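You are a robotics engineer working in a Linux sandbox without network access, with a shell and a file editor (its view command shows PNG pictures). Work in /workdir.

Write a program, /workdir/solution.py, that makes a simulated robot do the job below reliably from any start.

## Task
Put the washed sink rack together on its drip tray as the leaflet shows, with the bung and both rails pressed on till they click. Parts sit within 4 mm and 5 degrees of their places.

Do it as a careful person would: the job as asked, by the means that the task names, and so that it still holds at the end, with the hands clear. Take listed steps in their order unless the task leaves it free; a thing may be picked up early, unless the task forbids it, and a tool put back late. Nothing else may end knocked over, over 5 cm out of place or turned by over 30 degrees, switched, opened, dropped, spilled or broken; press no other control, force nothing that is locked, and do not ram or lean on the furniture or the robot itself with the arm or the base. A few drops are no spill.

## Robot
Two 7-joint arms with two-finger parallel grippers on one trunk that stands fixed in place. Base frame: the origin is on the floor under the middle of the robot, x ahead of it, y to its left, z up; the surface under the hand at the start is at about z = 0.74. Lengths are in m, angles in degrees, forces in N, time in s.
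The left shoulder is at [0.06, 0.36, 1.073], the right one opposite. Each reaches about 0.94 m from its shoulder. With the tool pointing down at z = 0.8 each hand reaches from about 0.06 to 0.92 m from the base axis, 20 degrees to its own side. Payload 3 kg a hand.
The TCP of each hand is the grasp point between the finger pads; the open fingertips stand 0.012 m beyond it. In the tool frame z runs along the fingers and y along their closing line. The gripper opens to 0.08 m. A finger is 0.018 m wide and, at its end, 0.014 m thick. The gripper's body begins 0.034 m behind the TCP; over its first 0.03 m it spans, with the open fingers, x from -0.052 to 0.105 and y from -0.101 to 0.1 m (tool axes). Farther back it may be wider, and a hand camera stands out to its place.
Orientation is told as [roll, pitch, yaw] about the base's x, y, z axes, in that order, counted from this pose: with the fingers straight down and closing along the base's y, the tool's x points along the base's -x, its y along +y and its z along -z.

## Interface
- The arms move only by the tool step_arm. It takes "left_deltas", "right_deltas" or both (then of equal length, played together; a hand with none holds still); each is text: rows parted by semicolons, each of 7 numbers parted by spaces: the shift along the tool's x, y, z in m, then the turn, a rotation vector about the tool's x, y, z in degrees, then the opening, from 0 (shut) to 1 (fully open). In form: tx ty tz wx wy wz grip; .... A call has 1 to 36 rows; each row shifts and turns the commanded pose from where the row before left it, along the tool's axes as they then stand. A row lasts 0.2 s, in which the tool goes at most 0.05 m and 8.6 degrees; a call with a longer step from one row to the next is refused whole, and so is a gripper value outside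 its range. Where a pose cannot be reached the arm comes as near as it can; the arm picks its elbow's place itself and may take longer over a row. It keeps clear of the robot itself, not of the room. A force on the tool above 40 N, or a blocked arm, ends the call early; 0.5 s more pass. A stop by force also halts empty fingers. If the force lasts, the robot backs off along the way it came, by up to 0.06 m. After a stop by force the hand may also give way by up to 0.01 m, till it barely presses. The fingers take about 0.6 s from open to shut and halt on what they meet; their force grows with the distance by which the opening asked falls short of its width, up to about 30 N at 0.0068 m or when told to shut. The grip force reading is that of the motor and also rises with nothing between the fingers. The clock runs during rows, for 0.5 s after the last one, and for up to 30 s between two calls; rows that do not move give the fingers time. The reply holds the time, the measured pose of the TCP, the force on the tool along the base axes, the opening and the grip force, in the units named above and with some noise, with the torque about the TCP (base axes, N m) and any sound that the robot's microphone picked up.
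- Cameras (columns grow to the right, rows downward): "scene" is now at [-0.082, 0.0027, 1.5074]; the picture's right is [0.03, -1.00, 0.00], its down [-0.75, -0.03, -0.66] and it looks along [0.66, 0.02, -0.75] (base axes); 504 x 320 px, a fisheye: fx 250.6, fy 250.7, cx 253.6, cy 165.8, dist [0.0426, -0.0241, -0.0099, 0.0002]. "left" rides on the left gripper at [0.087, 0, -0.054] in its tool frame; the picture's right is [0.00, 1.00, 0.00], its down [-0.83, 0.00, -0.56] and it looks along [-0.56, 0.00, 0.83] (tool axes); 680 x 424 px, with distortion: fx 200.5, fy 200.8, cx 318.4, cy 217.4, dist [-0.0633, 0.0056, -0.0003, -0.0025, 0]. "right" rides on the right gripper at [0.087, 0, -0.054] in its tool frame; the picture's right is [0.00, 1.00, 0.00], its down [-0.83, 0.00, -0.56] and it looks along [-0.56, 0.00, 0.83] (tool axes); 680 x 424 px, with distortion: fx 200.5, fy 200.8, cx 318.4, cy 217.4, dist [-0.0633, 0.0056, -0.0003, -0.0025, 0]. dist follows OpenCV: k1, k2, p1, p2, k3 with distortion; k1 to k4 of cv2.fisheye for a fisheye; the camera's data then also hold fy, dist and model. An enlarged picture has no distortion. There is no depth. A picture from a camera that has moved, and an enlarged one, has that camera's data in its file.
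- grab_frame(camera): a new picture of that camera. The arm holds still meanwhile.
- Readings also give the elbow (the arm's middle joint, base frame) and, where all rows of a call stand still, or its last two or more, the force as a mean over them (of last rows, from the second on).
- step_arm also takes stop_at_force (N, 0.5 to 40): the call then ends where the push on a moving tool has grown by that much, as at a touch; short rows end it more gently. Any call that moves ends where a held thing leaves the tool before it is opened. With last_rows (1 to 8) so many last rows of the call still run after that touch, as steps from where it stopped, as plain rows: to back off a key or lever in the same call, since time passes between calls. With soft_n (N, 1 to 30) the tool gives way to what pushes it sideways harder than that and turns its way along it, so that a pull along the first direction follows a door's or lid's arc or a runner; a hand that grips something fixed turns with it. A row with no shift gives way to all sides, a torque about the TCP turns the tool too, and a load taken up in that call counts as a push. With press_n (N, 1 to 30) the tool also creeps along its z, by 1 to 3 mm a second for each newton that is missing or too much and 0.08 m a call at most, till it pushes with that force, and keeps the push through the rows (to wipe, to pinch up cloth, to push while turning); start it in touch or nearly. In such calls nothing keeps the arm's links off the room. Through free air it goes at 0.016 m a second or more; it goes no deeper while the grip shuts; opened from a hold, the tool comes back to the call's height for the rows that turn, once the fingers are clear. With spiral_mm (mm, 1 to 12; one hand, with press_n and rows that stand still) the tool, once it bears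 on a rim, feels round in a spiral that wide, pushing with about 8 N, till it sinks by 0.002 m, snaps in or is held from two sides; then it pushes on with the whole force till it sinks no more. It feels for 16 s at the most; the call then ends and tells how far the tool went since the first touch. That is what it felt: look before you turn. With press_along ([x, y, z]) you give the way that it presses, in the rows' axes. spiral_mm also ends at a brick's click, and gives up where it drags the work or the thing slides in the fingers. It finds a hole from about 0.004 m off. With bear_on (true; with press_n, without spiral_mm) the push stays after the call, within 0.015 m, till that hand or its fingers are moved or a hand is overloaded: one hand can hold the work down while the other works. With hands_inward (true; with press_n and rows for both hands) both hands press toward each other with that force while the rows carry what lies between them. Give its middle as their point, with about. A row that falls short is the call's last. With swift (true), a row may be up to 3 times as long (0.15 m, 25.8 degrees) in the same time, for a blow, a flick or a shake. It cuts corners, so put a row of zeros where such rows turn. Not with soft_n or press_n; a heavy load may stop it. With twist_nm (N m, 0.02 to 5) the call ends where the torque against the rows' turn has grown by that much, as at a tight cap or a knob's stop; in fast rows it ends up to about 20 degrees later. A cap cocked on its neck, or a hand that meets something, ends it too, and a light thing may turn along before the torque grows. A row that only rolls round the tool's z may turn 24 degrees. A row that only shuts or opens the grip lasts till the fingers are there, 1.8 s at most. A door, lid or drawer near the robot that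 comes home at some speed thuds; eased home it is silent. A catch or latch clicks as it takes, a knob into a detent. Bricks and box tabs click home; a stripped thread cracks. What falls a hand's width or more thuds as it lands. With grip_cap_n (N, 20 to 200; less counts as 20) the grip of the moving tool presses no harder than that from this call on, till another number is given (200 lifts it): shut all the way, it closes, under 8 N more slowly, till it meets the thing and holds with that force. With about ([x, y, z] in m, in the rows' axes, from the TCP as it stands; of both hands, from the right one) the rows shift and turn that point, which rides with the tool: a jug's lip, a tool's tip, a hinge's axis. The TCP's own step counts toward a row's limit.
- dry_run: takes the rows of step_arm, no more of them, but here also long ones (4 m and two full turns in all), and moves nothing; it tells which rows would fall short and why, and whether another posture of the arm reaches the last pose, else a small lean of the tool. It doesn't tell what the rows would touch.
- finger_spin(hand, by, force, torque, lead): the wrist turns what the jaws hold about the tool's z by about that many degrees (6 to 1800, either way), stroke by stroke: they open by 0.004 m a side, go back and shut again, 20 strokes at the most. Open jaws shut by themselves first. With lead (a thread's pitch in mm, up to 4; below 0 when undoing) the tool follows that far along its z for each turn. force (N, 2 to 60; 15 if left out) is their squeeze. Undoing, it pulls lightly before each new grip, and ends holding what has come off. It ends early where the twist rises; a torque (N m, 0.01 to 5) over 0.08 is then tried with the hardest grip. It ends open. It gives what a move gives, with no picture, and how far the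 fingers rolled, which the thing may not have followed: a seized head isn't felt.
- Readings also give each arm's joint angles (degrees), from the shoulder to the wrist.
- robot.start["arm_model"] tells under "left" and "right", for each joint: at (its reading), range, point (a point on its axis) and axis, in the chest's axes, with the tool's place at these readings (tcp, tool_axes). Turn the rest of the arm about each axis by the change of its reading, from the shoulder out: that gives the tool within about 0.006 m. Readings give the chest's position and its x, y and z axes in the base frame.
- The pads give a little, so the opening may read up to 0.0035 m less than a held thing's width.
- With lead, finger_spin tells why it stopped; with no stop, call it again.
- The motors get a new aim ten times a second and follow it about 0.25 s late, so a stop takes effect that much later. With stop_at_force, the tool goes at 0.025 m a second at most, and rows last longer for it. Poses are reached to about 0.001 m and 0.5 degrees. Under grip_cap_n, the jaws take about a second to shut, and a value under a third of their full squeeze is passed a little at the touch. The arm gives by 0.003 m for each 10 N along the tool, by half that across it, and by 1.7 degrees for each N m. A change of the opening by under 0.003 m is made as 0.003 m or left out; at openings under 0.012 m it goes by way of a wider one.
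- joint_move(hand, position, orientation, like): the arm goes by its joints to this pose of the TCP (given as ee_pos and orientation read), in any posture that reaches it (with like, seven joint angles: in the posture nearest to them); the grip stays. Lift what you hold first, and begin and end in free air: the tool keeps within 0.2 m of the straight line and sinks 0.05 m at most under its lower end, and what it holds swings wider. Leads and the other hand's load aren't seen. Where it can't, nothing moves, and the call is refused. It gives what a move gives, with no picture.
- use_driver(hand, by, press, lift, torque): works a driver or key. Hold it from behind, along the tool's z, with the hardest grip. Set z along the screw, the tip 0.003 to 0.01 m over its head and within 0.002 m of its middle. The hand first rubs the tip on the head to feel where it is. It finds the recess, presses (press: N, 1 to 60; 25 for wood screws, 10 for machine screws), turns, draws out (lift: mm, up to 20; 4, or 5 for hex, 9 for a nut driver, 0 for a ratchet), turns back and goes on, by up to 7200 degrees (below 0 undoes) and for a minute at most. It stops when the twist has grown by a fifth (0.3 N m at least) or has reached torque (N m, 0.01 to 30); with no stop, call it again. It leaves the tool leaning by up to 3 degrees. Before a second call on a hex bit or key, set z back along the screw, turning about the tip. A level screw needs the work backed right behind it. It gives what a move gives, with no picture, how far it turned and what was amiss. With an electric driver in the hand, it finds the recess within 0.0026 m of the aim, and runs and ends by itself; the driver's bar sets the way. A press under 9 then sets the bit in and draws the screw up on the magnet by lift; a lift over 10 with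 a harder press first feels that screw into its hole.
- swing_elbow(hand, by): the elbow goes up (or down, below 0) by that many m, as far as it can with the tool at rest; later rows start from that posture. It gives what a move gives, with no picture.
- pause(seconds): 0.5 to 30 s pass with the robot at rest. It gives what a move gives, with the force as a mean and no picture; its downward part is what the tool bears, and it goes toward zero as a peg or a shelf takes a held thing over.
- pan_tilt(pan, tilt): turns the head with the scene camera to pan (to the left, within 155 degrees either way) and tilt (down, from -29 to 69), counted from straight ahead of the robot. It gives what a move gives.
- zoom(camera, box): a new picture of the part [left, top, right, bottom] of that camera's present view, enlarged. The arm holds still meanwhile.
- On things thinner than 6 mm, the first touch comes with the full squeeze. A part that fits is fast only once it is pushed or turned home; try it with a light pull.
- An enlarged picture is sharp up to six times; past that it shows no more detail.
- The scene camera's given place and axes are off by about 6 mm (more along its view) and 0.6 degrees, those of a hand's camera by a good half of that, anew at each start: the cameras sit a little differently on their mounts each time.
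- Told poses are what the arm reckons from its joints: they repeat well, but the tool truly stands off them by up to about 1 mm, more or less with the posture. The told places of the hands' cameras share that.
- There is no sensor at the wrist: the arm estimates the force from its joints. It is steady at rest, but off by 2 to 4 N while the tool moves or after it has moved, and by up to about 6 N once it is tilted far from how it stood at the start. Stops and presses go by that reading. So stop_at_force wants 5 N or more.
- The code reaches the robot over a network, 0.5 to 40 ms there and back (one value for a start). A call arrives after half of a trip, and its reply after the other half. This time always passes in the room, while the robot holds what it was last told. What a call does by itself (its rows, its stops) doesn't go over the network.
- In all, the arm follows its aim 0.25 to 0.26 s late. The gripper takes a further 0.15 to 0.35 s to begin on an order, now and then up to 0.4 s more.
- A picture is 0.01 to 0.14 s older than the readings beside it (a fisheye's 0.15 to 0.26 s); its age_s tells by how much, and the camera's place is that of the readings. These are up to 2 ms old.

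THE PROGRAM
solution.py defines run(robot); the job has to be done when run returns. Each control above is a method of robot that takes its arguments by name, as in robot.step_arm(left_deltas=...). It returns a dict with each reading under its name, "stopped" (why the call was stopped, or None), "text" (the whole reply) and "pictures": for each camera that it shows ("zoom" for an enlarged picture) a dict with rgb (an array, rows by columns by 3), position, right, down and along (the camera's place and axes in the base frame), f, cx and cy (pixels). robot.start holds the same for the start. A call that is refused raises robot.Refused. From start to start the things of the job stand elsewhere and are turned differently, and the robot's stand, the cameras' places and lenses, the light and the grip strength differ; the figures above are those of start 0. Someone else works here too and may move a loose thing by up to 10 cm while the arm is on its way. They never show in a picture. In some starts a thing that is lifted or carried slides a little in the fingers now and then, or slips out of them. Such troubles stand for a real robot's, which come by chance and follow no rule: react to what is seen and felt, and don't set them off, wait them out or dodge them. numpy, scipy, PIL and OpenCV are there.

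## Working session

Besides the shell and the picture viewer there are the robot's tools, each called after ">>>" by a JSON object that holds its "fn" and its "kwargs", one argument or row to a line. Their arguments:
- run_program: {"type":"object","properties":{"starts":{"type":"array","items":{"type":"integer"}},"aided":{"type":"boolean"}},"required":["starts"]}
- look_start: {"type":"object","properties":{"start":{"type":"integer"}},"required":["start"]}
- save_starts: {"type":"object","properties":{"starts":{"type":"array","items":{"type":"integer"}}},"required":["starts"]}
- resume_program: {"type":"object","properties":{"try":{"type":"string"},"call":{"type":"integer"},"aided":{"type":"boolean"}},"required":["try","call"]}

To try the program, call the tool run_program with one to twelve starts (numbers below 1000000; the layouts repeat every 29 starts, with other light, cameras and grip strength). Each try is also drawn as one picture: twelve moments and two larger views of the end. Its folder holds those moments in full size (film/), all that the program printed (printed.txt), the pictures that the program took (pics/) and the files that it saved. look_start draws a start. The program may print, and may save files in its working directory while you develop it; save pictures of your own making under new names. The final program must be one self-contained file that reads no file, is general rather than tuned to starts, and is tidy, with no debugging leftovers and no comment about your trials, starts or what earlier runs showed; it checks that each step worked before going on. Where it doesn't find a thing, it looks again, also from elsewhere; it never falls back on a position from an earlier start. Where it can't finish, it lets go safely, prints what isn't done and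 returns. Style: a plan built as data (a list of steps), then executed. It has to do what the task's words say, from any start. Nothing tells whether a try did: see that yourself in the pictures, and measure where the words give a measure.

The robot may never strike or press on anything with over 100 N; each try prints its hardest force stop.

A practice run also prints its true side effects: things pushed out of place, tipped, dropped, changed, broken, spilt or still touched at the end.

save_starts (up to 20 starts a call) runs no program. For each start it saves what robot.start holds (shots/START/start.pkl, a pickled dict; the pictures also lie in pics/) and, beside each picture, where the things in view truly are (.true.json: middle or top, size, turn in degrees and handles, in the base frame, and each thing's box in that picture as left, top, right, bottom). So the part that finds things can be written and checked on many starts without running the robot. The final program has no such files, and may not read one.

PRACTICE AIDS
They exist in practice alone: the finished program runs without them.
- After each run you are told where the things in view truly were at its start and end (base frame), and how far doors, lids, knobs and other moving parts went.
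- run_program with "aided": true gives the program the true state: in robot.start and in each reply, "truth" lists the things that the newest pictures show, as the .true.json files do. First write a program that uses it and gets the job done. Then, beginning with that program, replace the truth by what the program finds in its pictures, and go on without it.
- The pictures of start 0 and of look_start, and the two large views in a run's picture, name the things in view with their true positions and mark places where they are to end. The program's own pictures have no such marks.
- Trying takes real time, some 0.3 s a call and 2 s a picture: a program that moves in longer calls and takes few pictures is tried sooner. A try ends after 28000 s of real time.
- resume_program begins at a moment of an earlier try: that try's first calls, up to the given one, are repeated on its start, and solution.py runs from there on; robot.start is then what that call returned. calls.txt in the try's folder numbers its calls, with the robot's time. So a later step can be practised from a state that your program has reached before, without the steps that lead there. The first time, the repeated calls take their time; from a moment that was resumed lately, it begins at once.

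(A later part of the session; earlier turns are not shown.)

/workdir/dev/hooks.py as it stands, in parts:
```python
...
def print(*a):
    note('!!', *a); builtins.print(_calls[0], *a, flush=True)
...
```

```bash
cd /workdir && ls runs/079_start7022 runs/079_start7022/pics | tail -40; wc -l runs/079_start7022/calls.txt; tail -120 runs/079_start7022/calls.txt | cut -c1-170
```

```text
500_zoom.json
500_zoom.png
502_zoom.json
502_zoom.png
504_zoom.json
504_zoom.png
506_zoom.json
506_zoom.png
508_zoom.json
508_zoom.png
513_zoom.json
513_zoom.png
515_zoom.json
515_zoom.png
516_zoom.json
516_zoom.png
521_zoom.json
521_zoom.png
523_zoom.json
523_zoom.png
544_zoom.json
544_zoom.png
546_zoom.json
546_zoom.png
547_zoom.json
547_zoom.png
552_zoom.json
552_zoom.png
555_zoom.json
555_zoom.png
576_zoom.json
576_zoom.png
578_zoom.json
578_zoom.png
579_zoom.json
579_zoom.png
584_zoom.json
584_zoom.png
586_zoom.json
586_zoom.png
546 runs/079_start7022/calls.txt
427 920.6 s step_arm
428 920.7 s zoom
429 925.4 s step_arm
430 926.5 s step_arm
431 926.5 s zoom
432 930.0 s step_arm
433 930.0 s zoom
434 934.1 s step_arm
435 934.1 s zoom
436 938.5 s step_arm
437 938.5 s zoom
438 942.8 s step_arm
439 942.9 s zoom
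440 945.8 s step_arm
441 945.8 s zoom
442 945.9 s zoom
443 947.2 s step_arm
444 949.1 s step_arm
445 950.7 s step_arm
446 952.8 s step_arm
447 952.9 s zoom
448 956.9 s step_arm
449 958.4 s step_arm
450 960.6 s step_arm
451 966.3 s step_arm
452 966.4 s zoom
453 969.8 s step_arm
454 969.8 s zoom
455 974.2 s step_arm
456 974.2 s zoom
457 989.4 s step_arm
458 989.4 s zoom
459 993.2 s step_arm
460 993.2 s zoom
461 997.0 s step_arm
462 997.0 s zoom
463 1031.4 s step_arm
464 1037.9 s step_arm
465 1039.1 s step_arm
466 1039.1 s zoom
467 1041.8 s step_arm
468 1041.8 s zoom
469 1042.0 s zoom
470 1043.2 s step_arm
471 1045.1 s step_arm
472 1047.0 s step_arm
473 1049.1 s step_arm
474 1049.2 s zoom
475 1055.8 s step_arm
476 1055.8 s zoom
477 1062.7 s step_arm
478 1064.6 s step_arm
479 1066.4 s step_arm
480 1068.0 s step_arm
481 1070.3 s step_arm
482 1077.1 s step_arm
483 1081.8 s step_arm
484 1083.0 s step_arm
485 1090.8 s step_arm
486 1092.2 s step_arm
487 1093.3 s step_arm
488 1094.5 s step_arm
489 1095.6 s step_arm
490 1096.8 s step_arm
491 1100.1 s step_arm
492 1101.0 s step_arm
493 1102.6 s step_arm
494 1104.7 s step_arm
495 1137.1 s step_arm
496 1137.1 s zoom
497 1139.8 s step_arm
498 1139.9 s zoom
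499 1140.1 s zoom
500 1141.4 s step_arm
501 1143.5 s step_arm
502 1145.4 s step_arm
503 1147.5 s step_arm
504 1147.6 s zoom
505 1154.2 s step_arm
506 1154.2 s zoom
507 1161.1 s step_arm
508 1163.0 s step_arm
509 1164.8 s step_arm
510 1166.4 s step_arm
511 1168.7 s step_arm
512 1175.5 s step_arm
513 1180.2 s step_arm
514 1181.4 s step_arm
515 1189.2 s step_arm
516 1190.5 s step_arm
517 1191.7 s step_arm
518 1192.8 s step_arm
519 1193.9 s step_arm
520 1195.1 s step_arm
521 1198.4 s step_arm
522 1199.4 s step_arm
523 1201.3 s step_arm
524 1203.5 s step_arm
525 1235.8 s step_arm
526 1235.9 s zoom
527 1238.6 s step_arm
528 1238.6 s zoom
529 1238.8 s zoom
530 1240.1 s step_arm
531 1242.1 s step_arm
532 1244.1 s step_arm
533 1246.3 s step_arm
534 1246.3 s zoom
535 1252.9 s step_arm
536 1253.0 s zoom
537 1259.8 s step_arm
538 1261.8 s step_arm
539 1263.5 s step_arm
540 1264.8 s step_arm
541 1267.2 s step_arm
542 1273.9 s step_arm
543 1278.7 s step_arm
544 1279.8 s step_arm
545 1281.4 s step_arm
546 1282.9 s step_arm
```

```bash
cd /workdir && cat src/e_planning.py
```

```text
# ------------------------------------------------------------------------- planning

@dataclass(eq=False)
class Grip:
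    """The tool's pose on a part: as it comes, and as it stands once the pads have lined the part up."""
    coming: np.ndarray
    holding: np.ndarray
    width: float
    play: float
    cost: float

    @property
    def opening(self):
        return self.width + 2 * self.play


def grips_round(spot, width, play, cost, yaws=(0, 180), pitches=(0,), rolls=(0,), depths=(0,), sides=(np.eye(4),),
                round_bar=False):
    """Grips from these sides of a part, with `spot` between the pads, `depth` nearer to the fingertips than the TCP."""
    for side, yaw, pitch, roll, depth in itertools.product(sides, yaws, pitches, rolls, depths):
        before, after = shift(*spot) @ side @ spin(Z, yaw), spin(Y, pitch) @ DOWN @ shift(z=-depth)
        coming, holding = (before @ spin(X, angle) @ after for angle in (roll, roll * round_bar))
        effort = abs(pitch) / 15 + abs(roll) / (30 if round_bar else 4) + (depth - depths[0]) / 8
        yield Grip(coming, holding, width, play, cost + effort)


def grips_on(kind):
    pitches = (0, 8, -8, 16, -16, 24, -24, 32, -32)
    if kind == "bung":
        yield from grips_round((0, 0, 18), 26, 4, 0, range(0, 360, 10), pitches[:5], (0, 6, -6), (4.5, 7))
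    if kind == "end":
        for x in np.arange(-65, 66, 13):
            yield from grips_round((x, 0, 42), 24, 3, (x / 30) ** 2, pitches=pitches, rolls=(0, 4, -4),
                                   depths=(-6, 0, 3, 6))
    if kind == "rod":
        for x, yaw in itertools.product((30, 40, 60, 80), (0, 180)):
            yield from grips_round((x if yaw else -x, 0, 0), 10, 3.5, (x - 30) / 10, (yaw,), pitches[:3],
                                   range(-32, 33, 4), (0, 4, 6, 8), round_bar=True)
    if kind == "rail":
        for x, play in itertools.product(np.arange(-40, 41, 10), (4, 2.5)):
            yield from grips_round((x, 0, 7), 24, play, (x / 25) ** 2 + 4 - play, pitches=pitches[:5],
                                   rolls=(0, 4, -4, 8, -8), depths=(7, 9, 11))
    if kind == "hoop":
        for x in (0, 10, -10, 20, -20):
            yield from grips_round((x, 0, 65), 6, 5, (x / 15) ** 2, pitches=pitches, depths=(-4, 0, 3, 6))
    if kind == "holder":
        for x in (0, 10, -10, 20, -20):
            yield from grips_round((x, 0, 83), 50, 5, (x / 15) ** 2, pitches=pitches, depths=(-6, 0, 4, 8))
        for x in (33.5, -33.5):
            yield from grips_round((x, 0, 83), 3, 6, 0.5, (90, 270), pitches, depths=(-3, 0, 4))
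    if kind == "divider":
        for x in (0, 10, -10, 20, -20):
            yield from grips_round((x, 0, 100), 3, 6, (x / 15) ** 2, pitches=pitches, depths=(0, 3))


def side_grips_on(kind):
    """Grips for a part that has tipped over; they leave room for the other hand to take it in the usual way."""
    pitches, long_sides, short_sides = (0, 15, -15, 30, -30), *([spin(axis, 90), spin(axis, -90)] for axis in (X, Y))
    if kind == "bung":
        all_round = [spin(Z, turn) @ spin(Y, 90) for turn in range(0, 360, 15)]
        yield from grips_round((0, 0, -1), 17.7, 4, 0, pitches=pitches[:3], depths=(3, 6), sides=all_round)
        yield from grips_round((0, 0, 14), 26, 3, 0.5, pitches=pitches, depths=(3, 6), sides=all_round)
        yield from grips_round((0, 0, 4), 17.7, 4, 0, range(0, 360, 15), pitches[:3], depths=(7.5, 9), sides=[DOWN])
    if kind in ("end", "rail"):
        # Held near its tip, the heavy end would swing down in the fingers.
        height, tips = (END_HEIGHT, ()) if kind == "end" else (RAIL_HEIGHT, (80, -80))
        for x in (52, -52, 65, -65, 39, -39, *tips):
            yield from grips_round((x, 0, height / 2), height, 3, (x / 70) ** 4, pitches=pitches, rolls=(0, 6, -6),
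                                   depths=(3, 9, 15), sides=long_sides)
    if kind == "rail":
        for x in (26, -26, 39, -39, 52, -52, 65, -65):
            yield from grips_round((x, 0, 7), 24, 4, (x / 70) ** 4, pitches=pitches, depths=(7, 9), sides=[DOWN])
    if kind == "hoop":
        for x, z in itertools.product((39, -39), (10, 25, 40)):
            yield from grips_round((x, 0, z), 6, 3, 0, (90, 270), pitches[:3], depths=(5, 8, 9), sides=long_sides)
    if kind == "holder":
        for way, z in itertools.product((0, 1), (25, 45)):
            yield from grips_round((0, 14 - 28 * way, z), 70, 4, 0, (90, 270), pitches, sides=[long_sides[1 - way]])
            yield from grips_round((22 - 44 * way, 0, z), 50, 5, 0, pitches=pitches, sides=[short_sides[way]])
    if kind == "divider":
        for way, z in itertools.product((0, 1), (20, 45)):
            yield from grips_round((0, 17 - 34 * way, z), 3, 6, 0, (90, 270), pitches, (0, 9, -9, 18, -18), (4,),
                                   [long_sides[1 - way]])
            yield from grips_round((26 - 52 * way, 0, z), 3, 5, 0, pitches=pitches, sides=[short_sides[way]])


GRIPS, SIDE_GRIPS = ({kind: sorted(grips(kind), key=lambda grip: grip.cost) for kind in SHAPES}
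                     for grips in (grips_on, side_grips_on))

# Where a part goes from hand to hand.
MEETING_POINT = (650, 0, 980)

# How far ahead of the robot a hand gets at a part from all sides.
EASY_REACH = 680


def room_round(boxes, pose, things):
    """The least gap between each box at `pose` and the table or any of the things."""
    middles, halves = (boxes[:, :3] + boxes[:, 3:]) / 2, (boxes[:, 3:] - boxes[:, :3]) / 2
    gaps = moved(pose, middles)[:, 2] - halves @ np.abs(pose[2, :3]) - TABLE
    low, high, back = boxes[:, :3].min(0) - 20, boxes[:, 3:].max(0) + 20, inv(pose)
    for thing in things:
        corners = moved(back @ thing.pose, thing.shape.corners)
        if (corners.min(0) < high).all() and (corners.max(0) > low).all():
            points = moved(back @ thing.pose, thing.shape.cloud)
            points = points[((points > low) & (points < high)).all(1)]
            if len(points):
                gaps = np.minimum(gaps, box_gaps(points, boxes).min(0))
    return np.minimum(gaps, 20)


def hand_room(tool, opening, things, part):
    """The room that the hand has to spare; only its fingers may come near `part`."""
    body = room_round(HAND_BODY, tool, [*things, part]) - (2, 3, 10, 4, 4, 4)
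    return min(body.min(), room_round(finger_boxes(opening), tool, things).min())


def stance_cost(arm, tool, opening, things, part, limit):
    """What speaks against the hand standing there: too far a reach, too little room. Infinite from `limit` on."""
    if tool[2, 2] > 0.05:
        return np.inf
    cost = 0
    for rise in (0, 30):
        reach = arm.reach_to_spare(shift(z=rise) @ tool)
        cost = max(cost, 2 * np.exp(-reach / 8) if reach > 0 else np.inf)
        if cost >= limit:
            return np.inf
    for_reach = cost
    for back in (0, 20):
        room = hand_room(tool @ shift(z=-back), opening, things, part)
        cost = max(cost, for_reach + 8 * np.exp(-room / 1.5) if room > -1 else np.inf)
        if cost >= limit:
            return np.inf
    return cost


def taking_cost(arm, part, things, grip, limit):
    return stance_cost(arm, part.pose @ grip.coming, grip.opening, things, part, limit)


def meeting(giver, first, taker, second):
    """The part's pose in the air at which it best goes from the first grip to the second, and the reach to spare."""
    across = Rotation.align_vectors([giver.sign * Y], [(second.coming - first.holding)[:3, 2]])[0]
    level, offers = twist([0, 0, 0, *across.as_rotvec(degrees=True)]), [(-np.inf, None)]
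    for yaw, turn in itertools.product((0, 25, -25), range(0, 360, 15)):
        pose = shift(*MEETING_POINT) @ spin(Z, yaw) @ spin(Y, turn) @ level
        tools = {giver: pose @ first.holding, taker: pose @ second.coming}
        if all(tool[2, 2] < 0.05 and tool[0, 2] > -0.1 for tool in tools.values()):
            offers.append((min(arm.reach_to_spare(tool) for arm, tool in tools.items()) - abs(yaw), pose))
    return max(offers, key=lambda offer: offer[0])[::-1]


def meeting_cost(giver, first, taker, second, limit):
    """What speaks against a part going from the first grip to the second in the air."""
    giving, taking = (np.r_[HAND_BODY, finger_boxes(opening)] for opening in (first.width + 4, second.opening))
    between = inv(first.holding) @ second.coming
    gaps = np.maximum(box_pair_gaps(giving, taking, between), box_pair_gaps(taking, giving, inv(between)).T)
    gaps[len(HAND_BODY):, len(HAND_BODY):] += 6
    cost = 8 * np.exp((8 - gaps.min()) / 4)
    return cost + 4 * np.exp(-meeting(giver, first, taker, second)[1] / 20) if cost < min(limit, 8) else np.inf


def way_out(part, things):
    """The short level move that leaves a part the most room, and rather brings it into easy reach."""
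    taken, outline = np.concatenate([thing.cloud for thing in things]), part.cloud[:, :2]
    taken = KDTree(taken[taken[:, 2] > part.cloud[:, 2].min() + 2, :2])

    def gain(way):
        room = sum(min(taken.query(outline + share * way[:2])[0].min(), 40) for share in (0.3, 0.6, 1))
        return room - (part.middle[0] + way[0] - EASY_REACH) ** 2 / 400

    return max((length * spin(Z, turn)[:3, 0] for turn in range(0, 360, 30) for length in (25, 50)), key=gain)


def best_grip(arm, kind, seats, things, limit, taking):
    """The cheapest way under `limit` to take a part, at the cost that `taking` tells, to a seat: cost, grip, seat."""
    best, tried = (limit, None, None), {}

    def best_seat(grip):
        """Grips that hold the part alike are judged once."""
        key = grip.holding.tobytes()
        if key not in tried:
            tried[key] = best[0] - grip.cost, None
            for seat in sorted(seats, key=lambda seat: (seat @ grip.holding)[2, 2]):
                tool = seat @ grip.holding
                cost = np.degrees(np.arccos(np.clip(-tool[2, 2], -1, 1))) / 40
                if cost < tried[key][0]:
                    cost += stance_cost(arm, tool, grip.width + 3, things, Thing(kind, seat), tried[key][0] - cost)
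                    tried[key] = min(tried[key], (cost, seat), key=lambda entry: entry[0])
        return tried[key]

    for grip in GRIPS[kind]:
        allowed = best[0] - grip.cost - tried.get(grip.holding.tobytes(), (0,))[0]
        if allowed > 0.02:
            cost = taking(grip, allowed)
            if cost < allowed:
                setting, seat = best_seat(grip)
                if seat is not None and grip.cost + cost + setting < best[0]:
                    best = grip.cost + cost + setting, grip, seat
    return best
```

```bash
cd /workdir && cat src/f_scene.py
```

```text
# ---------------------------------------------------------------------------- scene

WORKTOP = ((490, 990), (-560, 720))
BEHIND_WORKTOP = ((880, 1150), (-300, 500))
TALLEST = TABLE + 125

# A part may slide down this far in the fingers.
SAG = 15

# Target, distance, yaw and lean of each arm's looks over the table.
SURVEY = {
    "right": [((730, 70, TABLE), 290, 25, 10), ((760, 20, TABLE), 270, 85, 12), ((760, -290, TABLE), 300, 75, 0),
              ((740, -240, TABLE), 330, 0, 0), ((760, -220, TABLE), 300, -60, 0), ((700, 50, TABLE), 300, -35, 6)],
    "left": [((760, 130, TABLE), 290, -25, 8), ((700, 140, TABLE), 300, 45, 6), ((760, 450, TABLE), 330, 0, 0),
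             ((770, 230, TABLE), 280, -85, 5)]}

# What is to be found on the table, the most striking things first.
STOCK = ("leaflet", "holder", "end", "end", "divider", "bung", "block", "rail", "rail", "rest")

# How each kind rests on the table, and the turns about the vertical at which to look for it.
STANCES = {"rod": shift(z=ROD_RADIUS), "hoop": shift(z=3) @ spin(X, 90), "leaflet": spin(Y, 25)}
TURNS = {"tray": range(0, 360, 2), "leaflet": range(-32, 33, 4), "holder": range(0, 180, 8),
         "end": range(0, 360, 4), "divider": range(0, 180, 8), "rail": range(0, 180, 4), "bung": [0],
         "block": range(0, 180, 6), "rest": range(0, 180, 3), "rod": range(0, 180, 2), "hoop": range(0, 360, 6)}

# The parts that a support carries at first, and where.
CARRIED = {"block": ("hoop", [shift(0, way * BLOCK_PITCH / 2, 4) for way in (1, -1)]),
           "rest": ("rod", [shift(i * REST_PITCH, 0, 19) @ spin(Z, 90) for i in range(-3, 4)])}


def search(kind, pictures, known, area=WORKTOP):
    """A thing of this kind that is not yet known, or None."""
    spread, count, rounds, least = 3 * FLAT, 4, 4, 0.38
    if kind == "tray":
        spread, count, rounds, least = np.array([4, 4, 5, 0.4, 0.4, 2]), 5, 1, 0.5
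    if kind == "leaflet":
        spread, area = np.array([4, 6, 0, 0, 2, 2]), BEHIND_WORKTOP
    stance, ruled_out = shift(z=TABLE) @ STANCES.get(kind, np.eye(4)), list(known)
    for _ in range(rounds):
        offers, poses = [], likely_poses(kind, pictures, area, stance, TURNS[kind], count, ruled_out)
        for pose in poses + [pose @ flip for pose in poses for flip in SHAPES[kind].flips if flip[2, 2] > 0]:
            found = fit([Thing(kind, pose)], pictures, spread, known)
            thing = Thing(kind, found.move @ pose)
            offers.append((found.support + colour_share(thing, pictures, known) / 2, found, thing))
        if not offers:
            break
        score, found, thing = max(offers, key=lambda offer: offer[0])
        note("search", kind, thing.pose[:3, 3], round(heading(thing.pose)), round(score, 2), round(found.support, 2), found.count)  #dev
        if found.support > least and score > 0.75 and found.count > 60:
            return thing
        ruled_out.append(thing)
    return None


def search_near(lost, riders, pictures, known):
    """Where a thing that was pushed, along with what it carries, has got to, or None."""
    kind, area, offers = lost.kind, [(value - 160, value + 160) for value in lost.middle[:2]], []
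    stance = shift(z=TABLE) @ STANCES.get(kind, np.eye(4))
    for pose in [lost.pose, *likely_poses(kind, pictures, area, stance, TURNS[kind], 3, known)]:
        thing, hiding = Thing(kind, pose), [Thing(rider.kind, pose @ inv(lost.pose) @ rider.pose) for rider in riders]
        found = fit([thing], pictures, 3 * FLAT, known + hiding, shift(*thing.middle))
        thing.pose = found.move @ pose
        share = colour_share(thing, pictures, known + hiding)
        note("  offer", kind, untwist(thing.pose), found.support, share, found.count)  #dev
        if found.support > 0.42 and share > 0.5 and found.count > 60:
            offers.append((found.support + share / 2, thing))
    return right_way_round(max(offers, key=lambda offer: offer[0])[1], pictures, known) if offers else None


def search_fallen(guess, pictures, scatters, known):
    """The best match for a part that came to rest at or round the guessed pose, whichever way up, and its score."""
    kind, shape = guess.kind, guess.shape
    poses, scores = fallen_poses(guess, pictures, scatters, known)
    fits = [fit([Thing(kind, pose)], pictures, np.array([1, 1, 0.5, 0.5, 0.5, 1]), known,
                shift(*moved(pose, shape.middle))) for pose in poses]
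    # Highlights draw more edges on steel than the model has, so its scores run higher and its fits tell little.
    if shape.colour == "steel":
        scores -= 0.3 if kind == "rod" else 0.15
    else:
        most = max(1, *(found.count for found in fits))
        scores += [(found.support - 0.3) * found.count / most / 2 - 0.2 for found in fits]
    pose = fits[scores.argmax()].move @ poses[scores.argmax()]
    note("  fallen", kind, moved(pose, shape.middle), pose[2, :3], np.round(100 * scores), fits[scores.argmax()].support)  #dev
    if kind == "rod":
        pose = pose @ spin(X, np.degrees(np.arctan2(-pose[2, 1], pose[2, 2])))
    if kind == "rail" and (pose[2, 2] < 0) != (guess.pose[2, 2] < -0.5):
        pose = pose @ spin(X, 180, shape.middle)
    return right_way_round(Thing(kind, pose), pictures, known), scores.max()


def parking(arm):
    return tool_pose((480, 470 * arm.sign, 1020), 0)


def without_rods(group):
    """The outlines of shiny rods are too faint to locate a group by."""
    return [thing for thing in group if thing.kind != "rod"]


@dataclass
class Load:
    """A part in a hand.

    `hold` is its pose in the tool's frame. It goes from `origin` to `goal`, or after a mishap to `refuge`.
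    """
    arm: Arm
    part: Thing
    grip: Grip
    hold: np.ndarray
    first_hold: np.ndarray
    origin: np.ndarray
    goal: np.ndarray
    refuge: np.ndarray

    @property
    def pose(self):
        return self.arm.pose @ self.hold

    @property
    def firm(self):
        return max(self.grip.width - 3.5, 1.2) < self.arm.opening < self.grip.width + 2.5

    def tool_for(self, pose):
        return pose @ inv(self.hold)

    def slide(self, depth):
        """The shift, in the tool's frame, of a part that slides this far down between the pads."""
        return shift(*depth * unit(-self.arm.pose[2, :3] * (1, 0, 1)))

    def sag(self, depth):
        """The move to where the part is if it has slid this far since it was gripped."""
        return self.arm.pose @ self.slide(depth) @ self.first_hold @ inv(self.pose)

    def height_over(self, pose):
        return (self.pose - pose)[2, 3]

    def landing(self):
        """Where the part most likely comes down if it slips out here."""
        near = [pose for pose in (self.origin, self.goal) if norm((pose - self.pose)[:2, 3]) < 25]
        return near[0] if near else shift(z=-self.height_over(self.origin)) @ self.pose


class Workplace:
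    """The arms, what they know of the table, and how they get about over it."""

    def __init__(self, robot):
        self.arms = {side: Arm(robot, side) for side in ("right", "left")}
        self.things, self.placed = [], {}
        self.dropped, self.confirmed = set(), []
        self.active = self.load = None

    def loose(self, *kinds):
        return [thing for thing in self.things if thing.kind in kinds and thing not in self.placed.values()]

    def without(self, *left_out):
        return [thing for thing in self.things if thing not in left_out]

    def with_riders(self, thing):
        """The thing and all that moves with it."""
        if thing.kind == "tray":
            return list(self.placed.values())
        kind, slots = CARRIED.get(thing.kind, (None, []))
        return [thing] + [part for part in self.loose(kind)
                          if any(norm((thing.pose @ slot - part.pose)[:3, 3]) < 12 for slot in slots)]

    def support_of(self, part):
        return next((thing for thing in self.loose(*CARRIED) if part in self.with_riders(thing)), None)

    def room_at(self, tool, opening):
        """The room round the hand and its load, even if that sags."""
        if not self.load:
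            return room_round(np.r_[HAND_BODY, finger_boxes(opening)], tool, self.things).min()
        others, load = self.without(self.load.part), self.load
        return min(room_round(np.r_[HAND_BODY, finger_boxes(load.grip.width)], tool, others).min(),
                   *(room_round(load.part.shape.boxes, shift(z=-sag) @ tool @ load.hold, others).min()
                     for sag in (0, SAG)))

    def travel(self, arm, target):
        """Up, across and down: an empty hand over everything, a load no higher than needed."""
        lowest = max(arm.aim[2, 3], target[2, 3])
        if not self.load and norm((target - arm.aim)[:2, 3]) > 40:
            lowest = max(lowest, TALLEST + 15)
        for top in lowest + np.arange(0, 250, 8):
            start, end = (shift(z=top - pose[2, 3]) @ pose for pose in (arm.aim, target))
            if all(self.room_at(tool, arm.grip) > 6 for tool in [start, *arm.line(start, end, 14)]):
                break
        arm.go(start, end, target, pace=25 if self.load else 40)

    def park(self, arm):
        self.travel(arm, parking(arm))

    def other(self, arm):
        return self.arms["left" if arm.side == "right" else "right"]

    def use(self, arm):
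        """Gets the other arm out of the way, and both out of awkward postures."""
        if self.active is not arm:
            self.park(self.other(arm))
            self.active = arm
        for each in self.arms.values():
            if each.wound_up:
                self.park(each)
                each.unwind()

    def look_from(self, arm, pose, points=None):
        self.use(arm)
        arm.grip = 80.0
        self.travel(arm, pose)
        return arm.look(points)

    def look_all_over(self, arm, nearer=0):
        return [self.look_from(arm, shift(-nearer, nearer * arm.sign / 2) @ arm.view(*view))
                for view in SURVEY[arm.side]]

    def meet_tray(self, arm):
        """Looks over the table until the tray is found and has served to true the arm's camera."""
        for nearer in (0, 40, 80):
            pictures = self.look_all_over(arm, nearer)
            arm.table_colour = table_colour(pictures)
            for picture in pictures:
                arm.mount, arm.zoom = arm.told_mount, 1.0
                tray = search("tray", [picture], [])
                if tray:
                    tray.pose = shift(z=TABLE - tray.pose[2, 3]) @ upright_at(tray.pose)
                    if any(calibrate(arm, tray, pictures) < 1.5 for _ in range(4)):
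                        note("calibrated", arm.side, tray.pose[:3, 3], heading(tray.pose), untwist(inv(arm.told_mount) @ arm.mount), arm.zoom)  #dev
                        return tray, pictures
        raise Trouble("the tray is not to be seen")

    def survey(self):
        pictures = []
        for arm in self.arms.values():
            tray, seen = self.meet_tray(arm)
            pictures += seen
        self.things, self.placed = [tray], {"tray": tray}
        missed = [kind for kind in STOCK if not self.add(search(kind, pictures, self.things))]
        for kind in missed:
            self.add(self.find(kind, self.things))

    def add(self, thing):
        """Takes note of a thing that was found, and of the parts that it carries."""
        if thing:
            kind, slots = CARRIED.get(thing.kind, (None, []))
            self.things += [thing] + [Thing(kind, thing.pose @ slot) for slot in slots]
        return thing

    def find(self, kind, known):
        """Looks all over for a thing, from new places; gives it or None."""
        for nearer, arm in itertools.product((30, 70), self.arms.values()):
            thing = search(kind, self.look_all_over(arm, nearer), known)
            if thing and thing.shape.colour == "steel":
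                thing = self.pin_down(thing, known)
            if thing:
                return thing
        return None

    def look_round(self, spot, turns, reach=None):
        """Pictures of the spot from several sides: wide ones, or enlarged to show this far round it."""
        arm = self.arms["left" if spot[1] > 60 else "right"]
        shown = spot + reach * np.array([X, -X, Y, -Y]) if reach else None
        return [self.look_from(arm, arm.over(spot, arm.easy_yaw(shift(*spot)) + turn * arm.sign), shown)
                for turn in turns]

    def find_pushed(self, lost, known):
        pictures, riders = self.look_round(lost.middle, (45, -40)), self.with_riders(lost)[1:]
        thing = search_near(lost, riders, pictures, known)
        return thing or search_near(lost, riders, pictures + self.look_round(lost.middle, (95, 5)), known)

    def look_closely(self, thing):
        return self.look_round(thing.middle, (-50, 20, 90), thing.shape.radius + 25)

    def pin_down(self, rough, known):
        """A part that was roughly seen, well located in enlarged pictures; None if they don't bear it out."""
        pictures = self.look_closely(rough)
        thing, score = search_fallen(rough, pictures, (3, 5, 8, 12), known)
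        # It may have sunk into holes or onto pegs.
        tries = [(shift(z=-depth), np.full(6, 1.5 if depth else 0.2)) for depth in (0, 8, 12)]
        self.move([thing], best_fit([thing], pictures, tries, known, shift(*thing.middle), margin=0.15).move)
        note("  pinned", thing.middle, thing.pose[2, :3])  #dev
        show(pictures[-1], known + [thing])  #dev
        return thing if score > 0.42 else None

    def find_fallen(self, lost, known):
        """Looks for a part that may lie any way up; a hoop may also have dropped back into its holes."""
        if lost.kind == "hoop":
            found = fit([lost], self.look_closely(lost), 0.7 * FREE, known, shift(*lost.middle))
            note("  back", found.support, found.count)  #dev
            if found.support > 0.61 and found.count > 150:
                return Thing(lost.kind, found.move @ lost.pose)
        pictures, ruled_out = self.look_round(lost.middle, (95, 45, -40)), []
        if self.follow_rack(pictures, self.placed["tray"].middle, play=2).amiss:
            self.find_again(self.placed["tray"])
        for _ in range(3):
            rough, _ = search_fallen(lost, pictures, np.geomspace(25, 110, 14), known + ruled_out)
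            show(pictures[-1], known + [rough])  #dev
            thing = self.pin_down(rough, known)
            if thing:
                return thing
            ruled_out.append(rough)
        return None

    def find_again(self, lost):
        """Looks for a thing that is not where it was thought to be: round that place, then all over."""
        note("LOST", lost.kind, lost.pose[:3, 3])  #dev
        group = self.with_riders(lost)
        known = self.without(*group)
        thing = None if lost in self.dropped else self.find_pushed(lost, known)
        if not thing and GRIPS[lost.kind]:
            thing = self.find_fallen(lost, known)
        thing = thing or self.find(lost.kind, known)
        if not thing:
            if lost.kind == "tray":
                raise Trouble("the tray is not to be seen")
            self.things.remove(lost)
            return
        if lost.kind in CARRIED and thing.pose[:3, 0] @ lost.pose[:3, 0] < 0:
            thing.pose = thing.pose @ HALF_TURN
        if norm(thing.middle - lost.middle) < 5:
            self.confirmed.append(lost)
        self.move(group, thing.pose @ inv(lost.pose))
        if lost.tipped:
            self.dropped.add(lost)

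    @staticmethod
    def move(group, move):
        for thing in group:
            thing.pose = move @ thing.pose

    def nothing_moved(self, picture):
        """Checks the things in a wide picture, and finds again those that are gone."""
        gone = []
        for thing in [self.placed["tray"], *self.loose(*STOCK[1:])]:
            shown = picture.inside(picture.pixels(thing.corners)).mean()
            if shown >= 0.25 and thing not in self.confirmed:
                group = self.with_riders(thing)
                found = fit(without_rods(group), [picture], np.array([2, 2, 0.4, 0, 0, 0.8]), self.things)
                note("  sees", thing.kind, shown, untwist(inv(thing.pose) @ found.move @ thing.pose)[[0, 1, 5]], found.support, found.count, colour_share(thing, [picture], self.things))  #dev
                if found.amiss:
                    gone.append(thing)
                elif found.count > 150 and found.support > 0.5 and shown == 1:
                    self.move(group, shift(z=-found.move[2, 3]) @ found.move)
        show(picture, self.things)  #dev
        for thing in gone:
            self.find_again(thing)
        return not gone

    def follow_rack(self, pictures, spot, play=1.0):
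        """The tray lies loose, so the rack may have slid a little; gives its fit."""
        rack = list(self.placed.values())
        self.move(rack, shift(z=TABLE - rack[0].pose[2, 3]))
        found = best_fit(without_rods(rack), pictures, near_and_far(play, play, 0.4, 0, 0, play / 4), self.things,
                         shift(*spot), margin=0.01)
        note("rack", moved(found.move, spot) - spot, heading(found.move), (found.move @ rack[0].pose)[:2, 3], found.support, found.count)  #dev
        if found.support > 0.45 and found.count > 60:
            self.move(rack, found.move)
        return found
```

```bash
cd /workdir && ls runs/079_start7022 | head; ls runs/079_start7022/pics | grep png | tail -32 | tr '\n' ' '; python3 - <<'E'
from PIL import Image
import glob
fs=sorted(glob.glob('runs/079_start7022/pics/*.png'))
fs=fs[-20:]
ims=[Image.open(f).convert('RGB').resize((400,250)) for f in fs]
W=Image.new('RGB',(1600,1250))
from PIL import ImageDraw
for i,(f,im) in enumerate(zip(fs,ims)):
    ImageDraw.Draw(im).text((4,4),f.split('/')[-1],fill=(255,0,0))
    W.paste(im,((i%4)*400,(i//4)*250))
W.save('/tmp/m7022.png')
E
cat src/d_arms.py | sed -n 1,123p
```

```text
calls.txt
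film
film.png
pics
printed.txt
solution.py
459_zoom.png 461_zoom.png 473_zoom.png 476_zoom.png 478_zoom.png 480_zoom.png 482_zoom.png 484_zoom.png 486_zoom.png 487_zoom.png 493_zoom.png 498_zoom.png 500_zoom.png 502_zoom.png 504_zoom.png 506_zoom.png 508_zoom.png 513_zoom.png 515_zoom.png 516_zoom.png 521_zoom.png 523_zoom.png 544_zoom.png 546_zoom.png 547_zoom.png 552_zoom.png 555_zoom.png 576_zoom.png 578_zoom.png 579_zoom.png 584_zoom.png 586_zoom.png 
# ----------------------------------------------------------------------------- arms

class Trouble(Exception):
    """Something went wrong that another try may mend."""


def tool_pose(place, yaw, lean=NONE):
    """Fingers down and turned by `yaw`, then leant by a rotation vector."""
    return twist([*place, *lean]) @ spin(Z, yaw) @ DOWN


def camera_pose(shot):
    pose = np.eye(4)
    pose[:3] = np.array([shot["right"], shot["down"], shot["along"], np.multiply(shot["position"], 1000)]).T
    return twist(untwist(pose))


class Arm:
    """One arm, with its gripper and camera."""

    def __init__(self, robot, side):
        self.robot, self.side, self.sign = robot, side, 1 if side == "left" else -1
        self.shoulder = np.array([60, 360 * self.sign, 1073])
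        self.read(robot.start)
        self.aim, self.grip, self.easy_joints = self.pose, 80.0, self.joints
        self.lens = robot.start["pictures"][side]
        self.mount = self.told_mount = inv(self.pose) @ camera_pose(self.lens)
        self.zoom, self.table_colour, self.clicks = 1.0, None, 0

    def read(self, reply):
        reading = {key.partition("_")[2]: value for key, value in reply.items() if key.startswith(self.side)}
        self.pose = shift(*np.multiply(reading["ee_pos"], 1000))
        self.pose[:3, :3] = Rotation.from_euler("xyz", reading["orientation"], degrees=True).as_matrix()
        self.pose = self.pose @ DOWN
        self.opening = reading["opening"] * 1000
        self.force = np.array(reading.get("mean force", reading["force"]))
        self.joints = reading["joint angles"]

    def posture(self, pose):
        """The pose's place, yaw and lean; the yaw is counted as the wrist can reach it."""
        lean = unit(np.cross(-Z, pose[:3, 2])) * np.degrees(np.arccos(np.clip(-pose[2, 2], -1, 1)))
        yaw = heading(twist([0, 0, 0, *-lean]) @ pose @ DOWN)
        middle = self.easy_yaw(pose)
        return np.r_[pose[:3, 3], middle + (yaw - middle + 180) % 360 - 180, lean]

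    def easy_yaw(self, pose):
        way = pose[:3, 3] - self.shoulder
        return np.degrees(np.arctan2(way[1], way[0])) - 45 * self.sign

    def reach_to_spare(self, pose):
        """How much farther the arm could stretch, or the wrist turn or bend outward."""
        way = pose[:3, 3] - 207 * pose[:3, 2] - self.shoulder
        along, outward = way @ pose[:3, 2], unit(way[:2]) @ pose[:2, 2]
        stretch = np.hypot(along, norm(way - along * pose[:3, 2]) - 88)
        return min(717 - stretch, 150 - abs(self.posture(pose)[3] - self.easy_yaw(pose)), 300 * (0.8 - outward))

    def line(self, start, end, pace=30.0):
        """Poses from `start` to `end`, at most `pace` apart, that begin and end gently."""
        a, b = self.posture(start), self.posture(end)
        count = max(norm((b - a)[:3]) / pace, norm((b - a)[3:]) / min(7.0, pace / 2), 1e-3)
        steps = np.ones(int(np.ceil(count)))
        if len(steps) > 1:
            steps = np.r_[0.3, steps, 0.3]
        postures = a + np.outer(np.cumsum(steps) / steps.sum(), b - a)
        return [tool_pose(row[:3], row[3], row[4:]) for row in postures]

    def follow(self, poses, **options):
        """Steps through the poses; gives the last reply."""
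        for first in range(0, len(poses), 36):
            chain = [self.aim, *poses[first:first + 36]]
            steps = [untwist(inv(a) @ b) for a, b in zip(chain, chain[1:])]
            rows = [(*step[:3] / 1000, *step[3:], self.grip / 80) for step in steps]
            deltas = ";".join(" ".join(f"{value:.6f}" for value in row) for row in rows)
            reply = self.robot.step_arm(**{self.side + "_deltas": deltas}, **options)
            self.read(reply)
            self.aim = chain[-1]
            with open("track.txt", "a") as o: o.write(f"{_calls[0]} {self.side} {(self.aim - chain[0])[:3, 3]} {(self.pose - self.aim)[:3, 3]} {untwist(self.pose @ inv(self.aim))[3:]} {self.opening:.1f} {self.force} {options} {bool(reply['stopped'])}\n")  #dev
            self.clicks += bool(re.search(r"heard:.*(snap|click)", reply["text"]))
            if reply["stopped"]:
                self.aim = self.pose
                row = re.search(r"stopped in row (\d+).*on the row's line", reply["text"])
                if row:
                    start, step = chain[int(row[1]) - 1], steps[int(row[1]) - 1]
                    share = untwist(inv(start) @ self.pose)[:3] @ step[:3] / max(step[:3] @ step[:3], 1e-6)
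                    self.aim = start @ twist(step * min(share, 1))
                break
        return reply

    @property
    def miss(self):
        """How far the tool is from its aim; a turn counts by what it does to a part's end."""
        six = untwist(inv(self.pose) @ self.aim)
        return max(norm(six[:3]), 1.6 * norm(six[3:]))

    def go(self, *targets, pace=30.0):
        """Moves through free air, by way of all the targets."""
        poses = [self.aim]
        for target in targets:
            poses += self.line(poses[-1], target, pace)
        self.glide(poses[1:])
        self.trim(2.0)

    def glide(self, poses):
        reply = self.follow(poses + poses[-1:] * 2)
        if reply["stopped"]:
            raise Trouble(f"the {self.side} arm was stopped: {reply['stopped']}")

    def trim(self, within):
        """Makes up for what the arm falls short of its aim, unless something is in the way."""
        for _ in range(2):
            if self.miss > within and norm(self.force) < 8:
                target, self.aim = self.aim, self.pose
                self.glide(self.line(self.aim, target))
        if self.miss > 2.5:
            self.aim = self.pose
            raise Trouble(f"the {self.side} arm does not get where it should")

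    @property
    def wound_up(self):
        """The shoulder's first and third joints can turn against each other toward their ends."""
        return min(abs(self.joints[0]), abs(self.joints[2])) > 80
```

View /tmp/m7022.png

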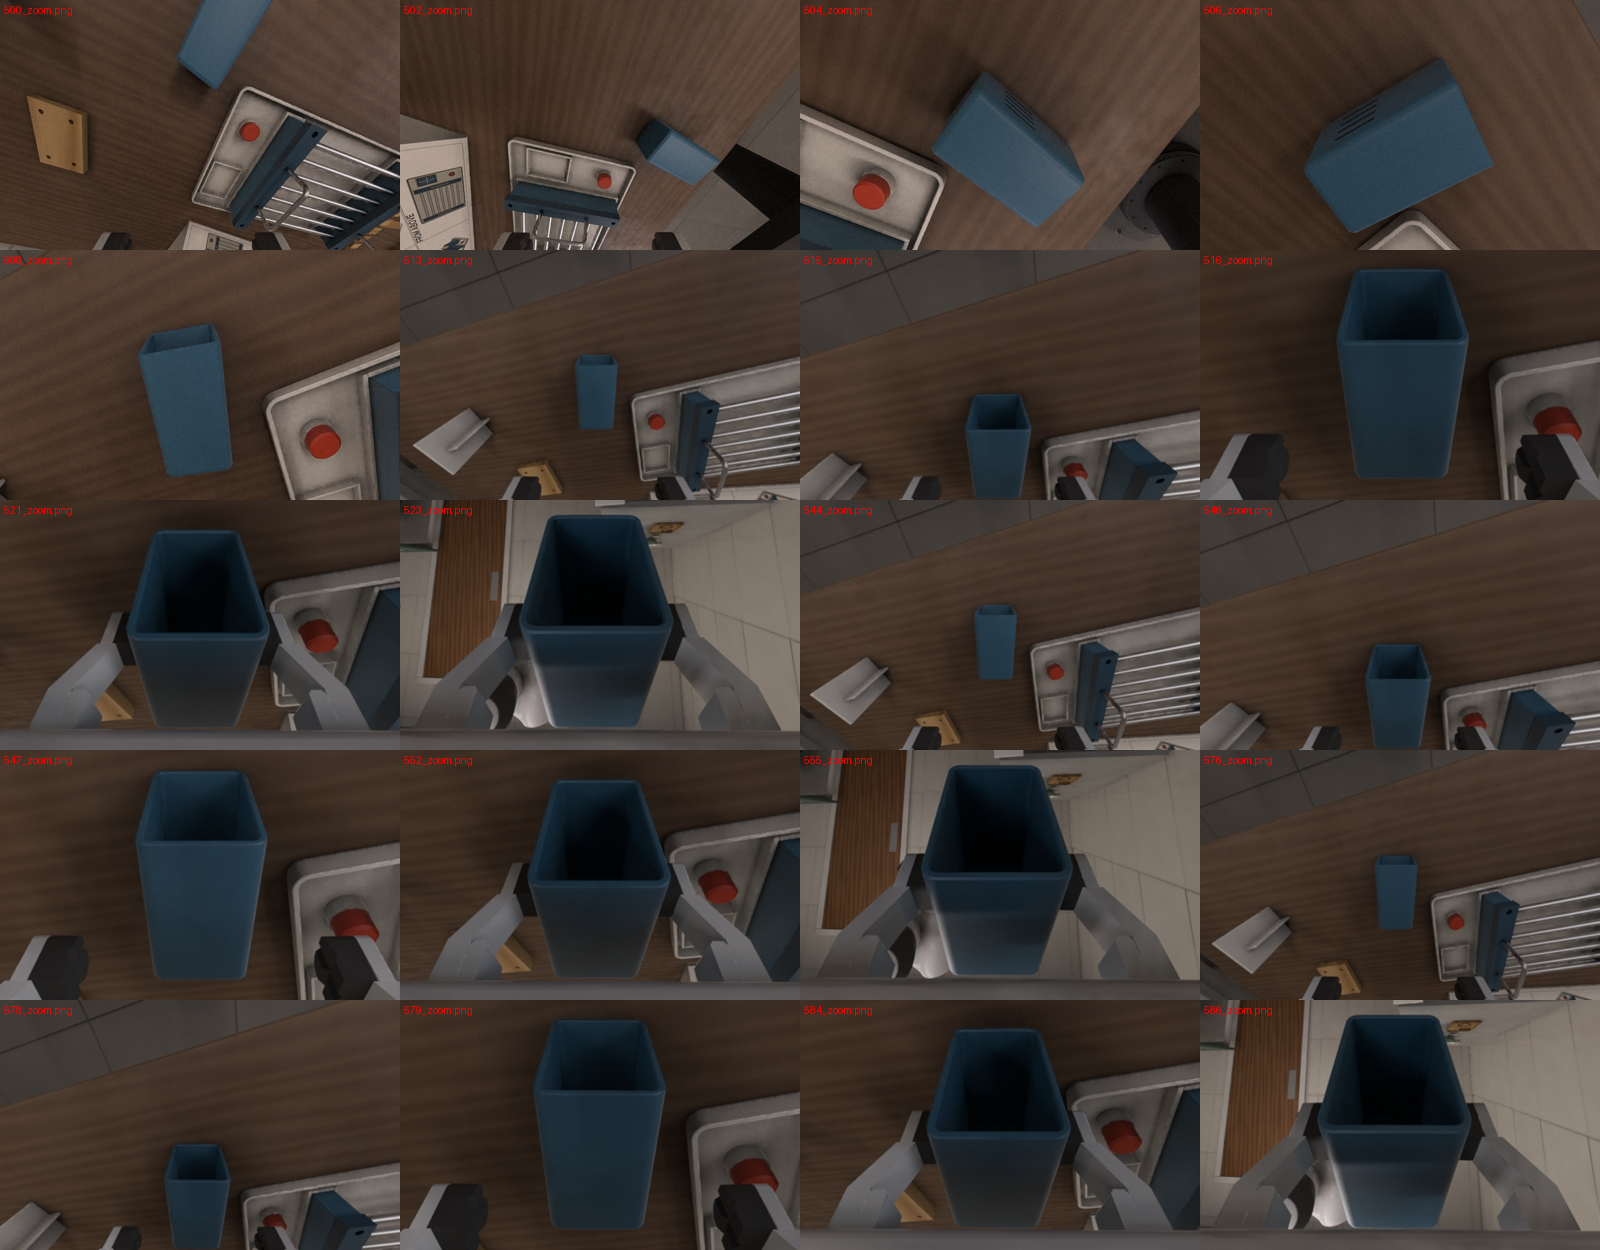

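```bash
cd /workdir && cat > solution.py <<'E'
def run(robot):
    print(robot.start["text"])
    print(robot.pause(seconds=0.5)["text"])
    for cam in ("left", "right", "scene"):
        robot.grab_frame(camera=cam)
    print(robot.zoom(camera="scene", box=[170, 20, 340, 130])["text"])
E
```

```text
(no output)
```

>>> {"fn": "resume_program", "kwargs": {
  "try": "079_start7022",
  "call": 479
}}

```text
start 7022: the program ran to its end; ended at 1068 s after 5 calls; force stops 0; side effects: sr cup is still touched; picture: runs/080_start7022/film.png
truly, at the start (base frame, m): rack end middle [0.841, -0.12, 0.77], turned -97.0 degrees; rack end middle [0.796, -0.179, 0.77], turned 90.0 degrees; rack rod middle [0.705, 0.442, 0.759], turned -170.0 degrees; rack rod middle [0.737, 0.447, 0.759], turned -170.0 degrees; rack rod middle [0.769, 0.452, 0.759], turned -170.0 degrees; rack rod middle [0.8, 0.458, 0.759], turned -170.0 degrees; rack rod middle [0.832, 0.463, 0.759], turned -170.0 degrees; rack rod middle [0.863, 0.469, 0.759], turned -170.0 degrees; rack rod middle [0.895, 0.474, 0.759], turned -170.0 degrees; plate hoop middle [0.834, -0.296, 0.778], turned -92.0 degrees; plate hoop middle [0.833, -0.336, 0.778], turned -92.0 degrees; chopstick holder middle [0.594, -0.269, 0.785], turned -116.0 degrees; cross divider middle [0.652, -0.363, 0.792], turned -83.0 degrees; drain bung middle [0.755, -0.232, 0.752], turned -56.0 degrees; clamp rail middle [0.561, 0.219, 0.747], turned 3.0 degrees; clamp rail middle [0.575, -0.015, 0.747], turned 12.0 degrees
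truly, at the end (base frame, m): rack end middle [0.776, 0.021, 0.774], turned -90.0 degrees; rack end middle [0.775, 0.251, 0.774], turned 90.0 degrees; rack rod middle [0.853, 0.136, 0.788], turned 0.0 degrees; rack rod middle [0.828, 0.136, 0.788], turned 0.0 degrees; rack rod middle [0.802, 0.136, 0.788], turned 0.0 degrees; rack rod middle [0.776, 0.135, 0.788], turned 0.0 degrees; rack rod middle [0.75, 0.135, 0.788], turned 0.0 degrees; rack rod middle [0.723, 0.135, 0.788], turned 0.0 degrees; rack rod middle [0.697, 0.136, 0.788], turned 0.0 degrees; plate hoop middle [0.775, 0.021, 0.828], turned -89.0 degrees; plate hoop middle [0.775, 0.251, 0.828], turned -90.0 degrees; chopstick holder middle [0.648, -0.026, 1.007], turned 174.0 degrees; cross divider middle [0.652, -0.363, 0.792], turned -83.0 degrees; drain bung middle [0.717, -0.037, 0.76], turned -60.0 degrees; clamp rail middle [0.775, 0.251, 0.801], turned 90.0 degrees; clamp rail middle [0.776, 0.021, 0.801], turned -90.0 degrees
t: 1066.4
left_ee_pos: [0.6507, 0.0034, 1.0087]
left_orientation: [-0.1, -44.4, -95.4]
left_force: [0.3, -1.5, 0.4]
left_moment: [0.26, 0.12, 0.0]
left_opening: 0.0498
left_grip_force: 35.0
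left_joint angles: [21.1, 23.8, 2.4, 101.6, 54.5, 53.5, -105.9]
left_elbow: [0.248, 0.2841, 1.3291]
right_ee_pos: [0.6434, -0.0904, 1.024]
right_orientation: [-45.6, -5.2, -180.0]
right_force: [-0.2, -4.0, -1.9]
right_moment: [0.33, -0.08, -0.34]
right_opening: 0.0148
right_grip_force: 0.0
right_joint angles: [16.9, 17.2, -2.1, 108.7, 55.8, 59.8, -195.2]
right_elbow: [0.226, -0.3131, 1.3509]
right joints allow a turn about the tool's z of: [310.0, -10.0]
chest position: [0.0001, -0.0002, 1.0732]
chest axes: [[1.0, 0.0, -0.0001], [0.0, 1.0, 0.0001], [0.0001, -0.0001, 1.0]]
head pan, tilt: [-11.8, 30.7]
stopped in row 6 (right hand): the force on the tool changed by as much as was asked; the commanded pose now lies on the row's line, as far along as the tool got
t: 1067.5
left_ee_pos: [0.6506, 0.0031, 1.0087]
left_orientation: [-0.1, -44.4, -95.4]
left_force: [0.9, -1.7, 0.4]
left_mean force: [0.79, -1.81, 0.43]
left_moment: [0.27, 0.19, 0.0]
left_opening: 0.0498
left_grip_force: 34.8
left_joint angles: [21.1, 23.9, 2.4, 101.5, 54.4, 53.5, -105.8]
left_elbow: [0.248, 0.2841, 1.3291]
right_ee_pos: [0.6433, -0.0905, 1.0242]
right_orientation: [-45.6, -5.2, 180.0]
right_force: [-0.2, -3.6, -1.8]
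right_mean force: [-0.21, -3.7, -1.87]
right_moment: [0.37, -0.02, -0.3]
right_opening: 0.0148
right_grip_force: 0.0
right_joint angles: [16.9, 17.1, -2.1, 108.8, 55.8, 59.8, -195.1]
right_elbow: [0.225, -0.313, 1.3508]
chest position: [0.0, -0.0001, 1.0732]
chest axes: [[1.0, 0.0, 0.0], [0.0, 1.0, 0.0], [0.0, 0.0, 1.0]]
head pan, tilt: [-11.8, 30.7]
2.55 times; it has an f, cx and cy of its own
```

```bash
cd /workdir; ls runs/080_start7022/pics | tail -8; python3 - <<'E'
from PIL import Image
import glob
fs=sorted(glob.glob('runs/080_start7022/pics/*.png'))[-4:]
ims=[Image.open(f).convert('RGB').resize((800,500)) for f in fs]
W=Image.new('RGB',(1600,1000))
from PIL import ImageDraw
for i,(f,im) in enumerate(zip(fs,ims)):
    ImageDraw.Draw(im).text((4,4),f.split('/')[-1],fill=(255,0,0))
    W.paste(im,((i%2)*800,(i//2)*500))
W.save('/tmp/m.png')
E
grep -n "HAND_BODY" -A8 src/b_shapes.py | head -50
```

```text
529_left.json
529_left.png
530_right.json
530_right.png
531_scene.json
531_scene.png
532_zoom.json
532_zoom.png
244:HAND_BODY = np.array([
245-    [-20, -100, -48, 20, 100, -35], [-30, -102, -112, 30, 102, -48], [-62, -62, -280, 62, 62, -112],
246-    [-55, -18, -88, -28, 18, -46], [72, -14, -88, 110, 14, -50], [25, -6, -105, 75, 6, -66]], float)
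247-
248-
249-def finger_boxes(opening):
250-    """The room that the fingers take up, in the tool's frame."""
251-    boxes = []
252-    for half_x, inner, outer, low, high in ((9, 0, 14.3, -9, 11), (11, 4, 20, -17, -9), (12.5, 8, 25.5, -35, -17)):
```

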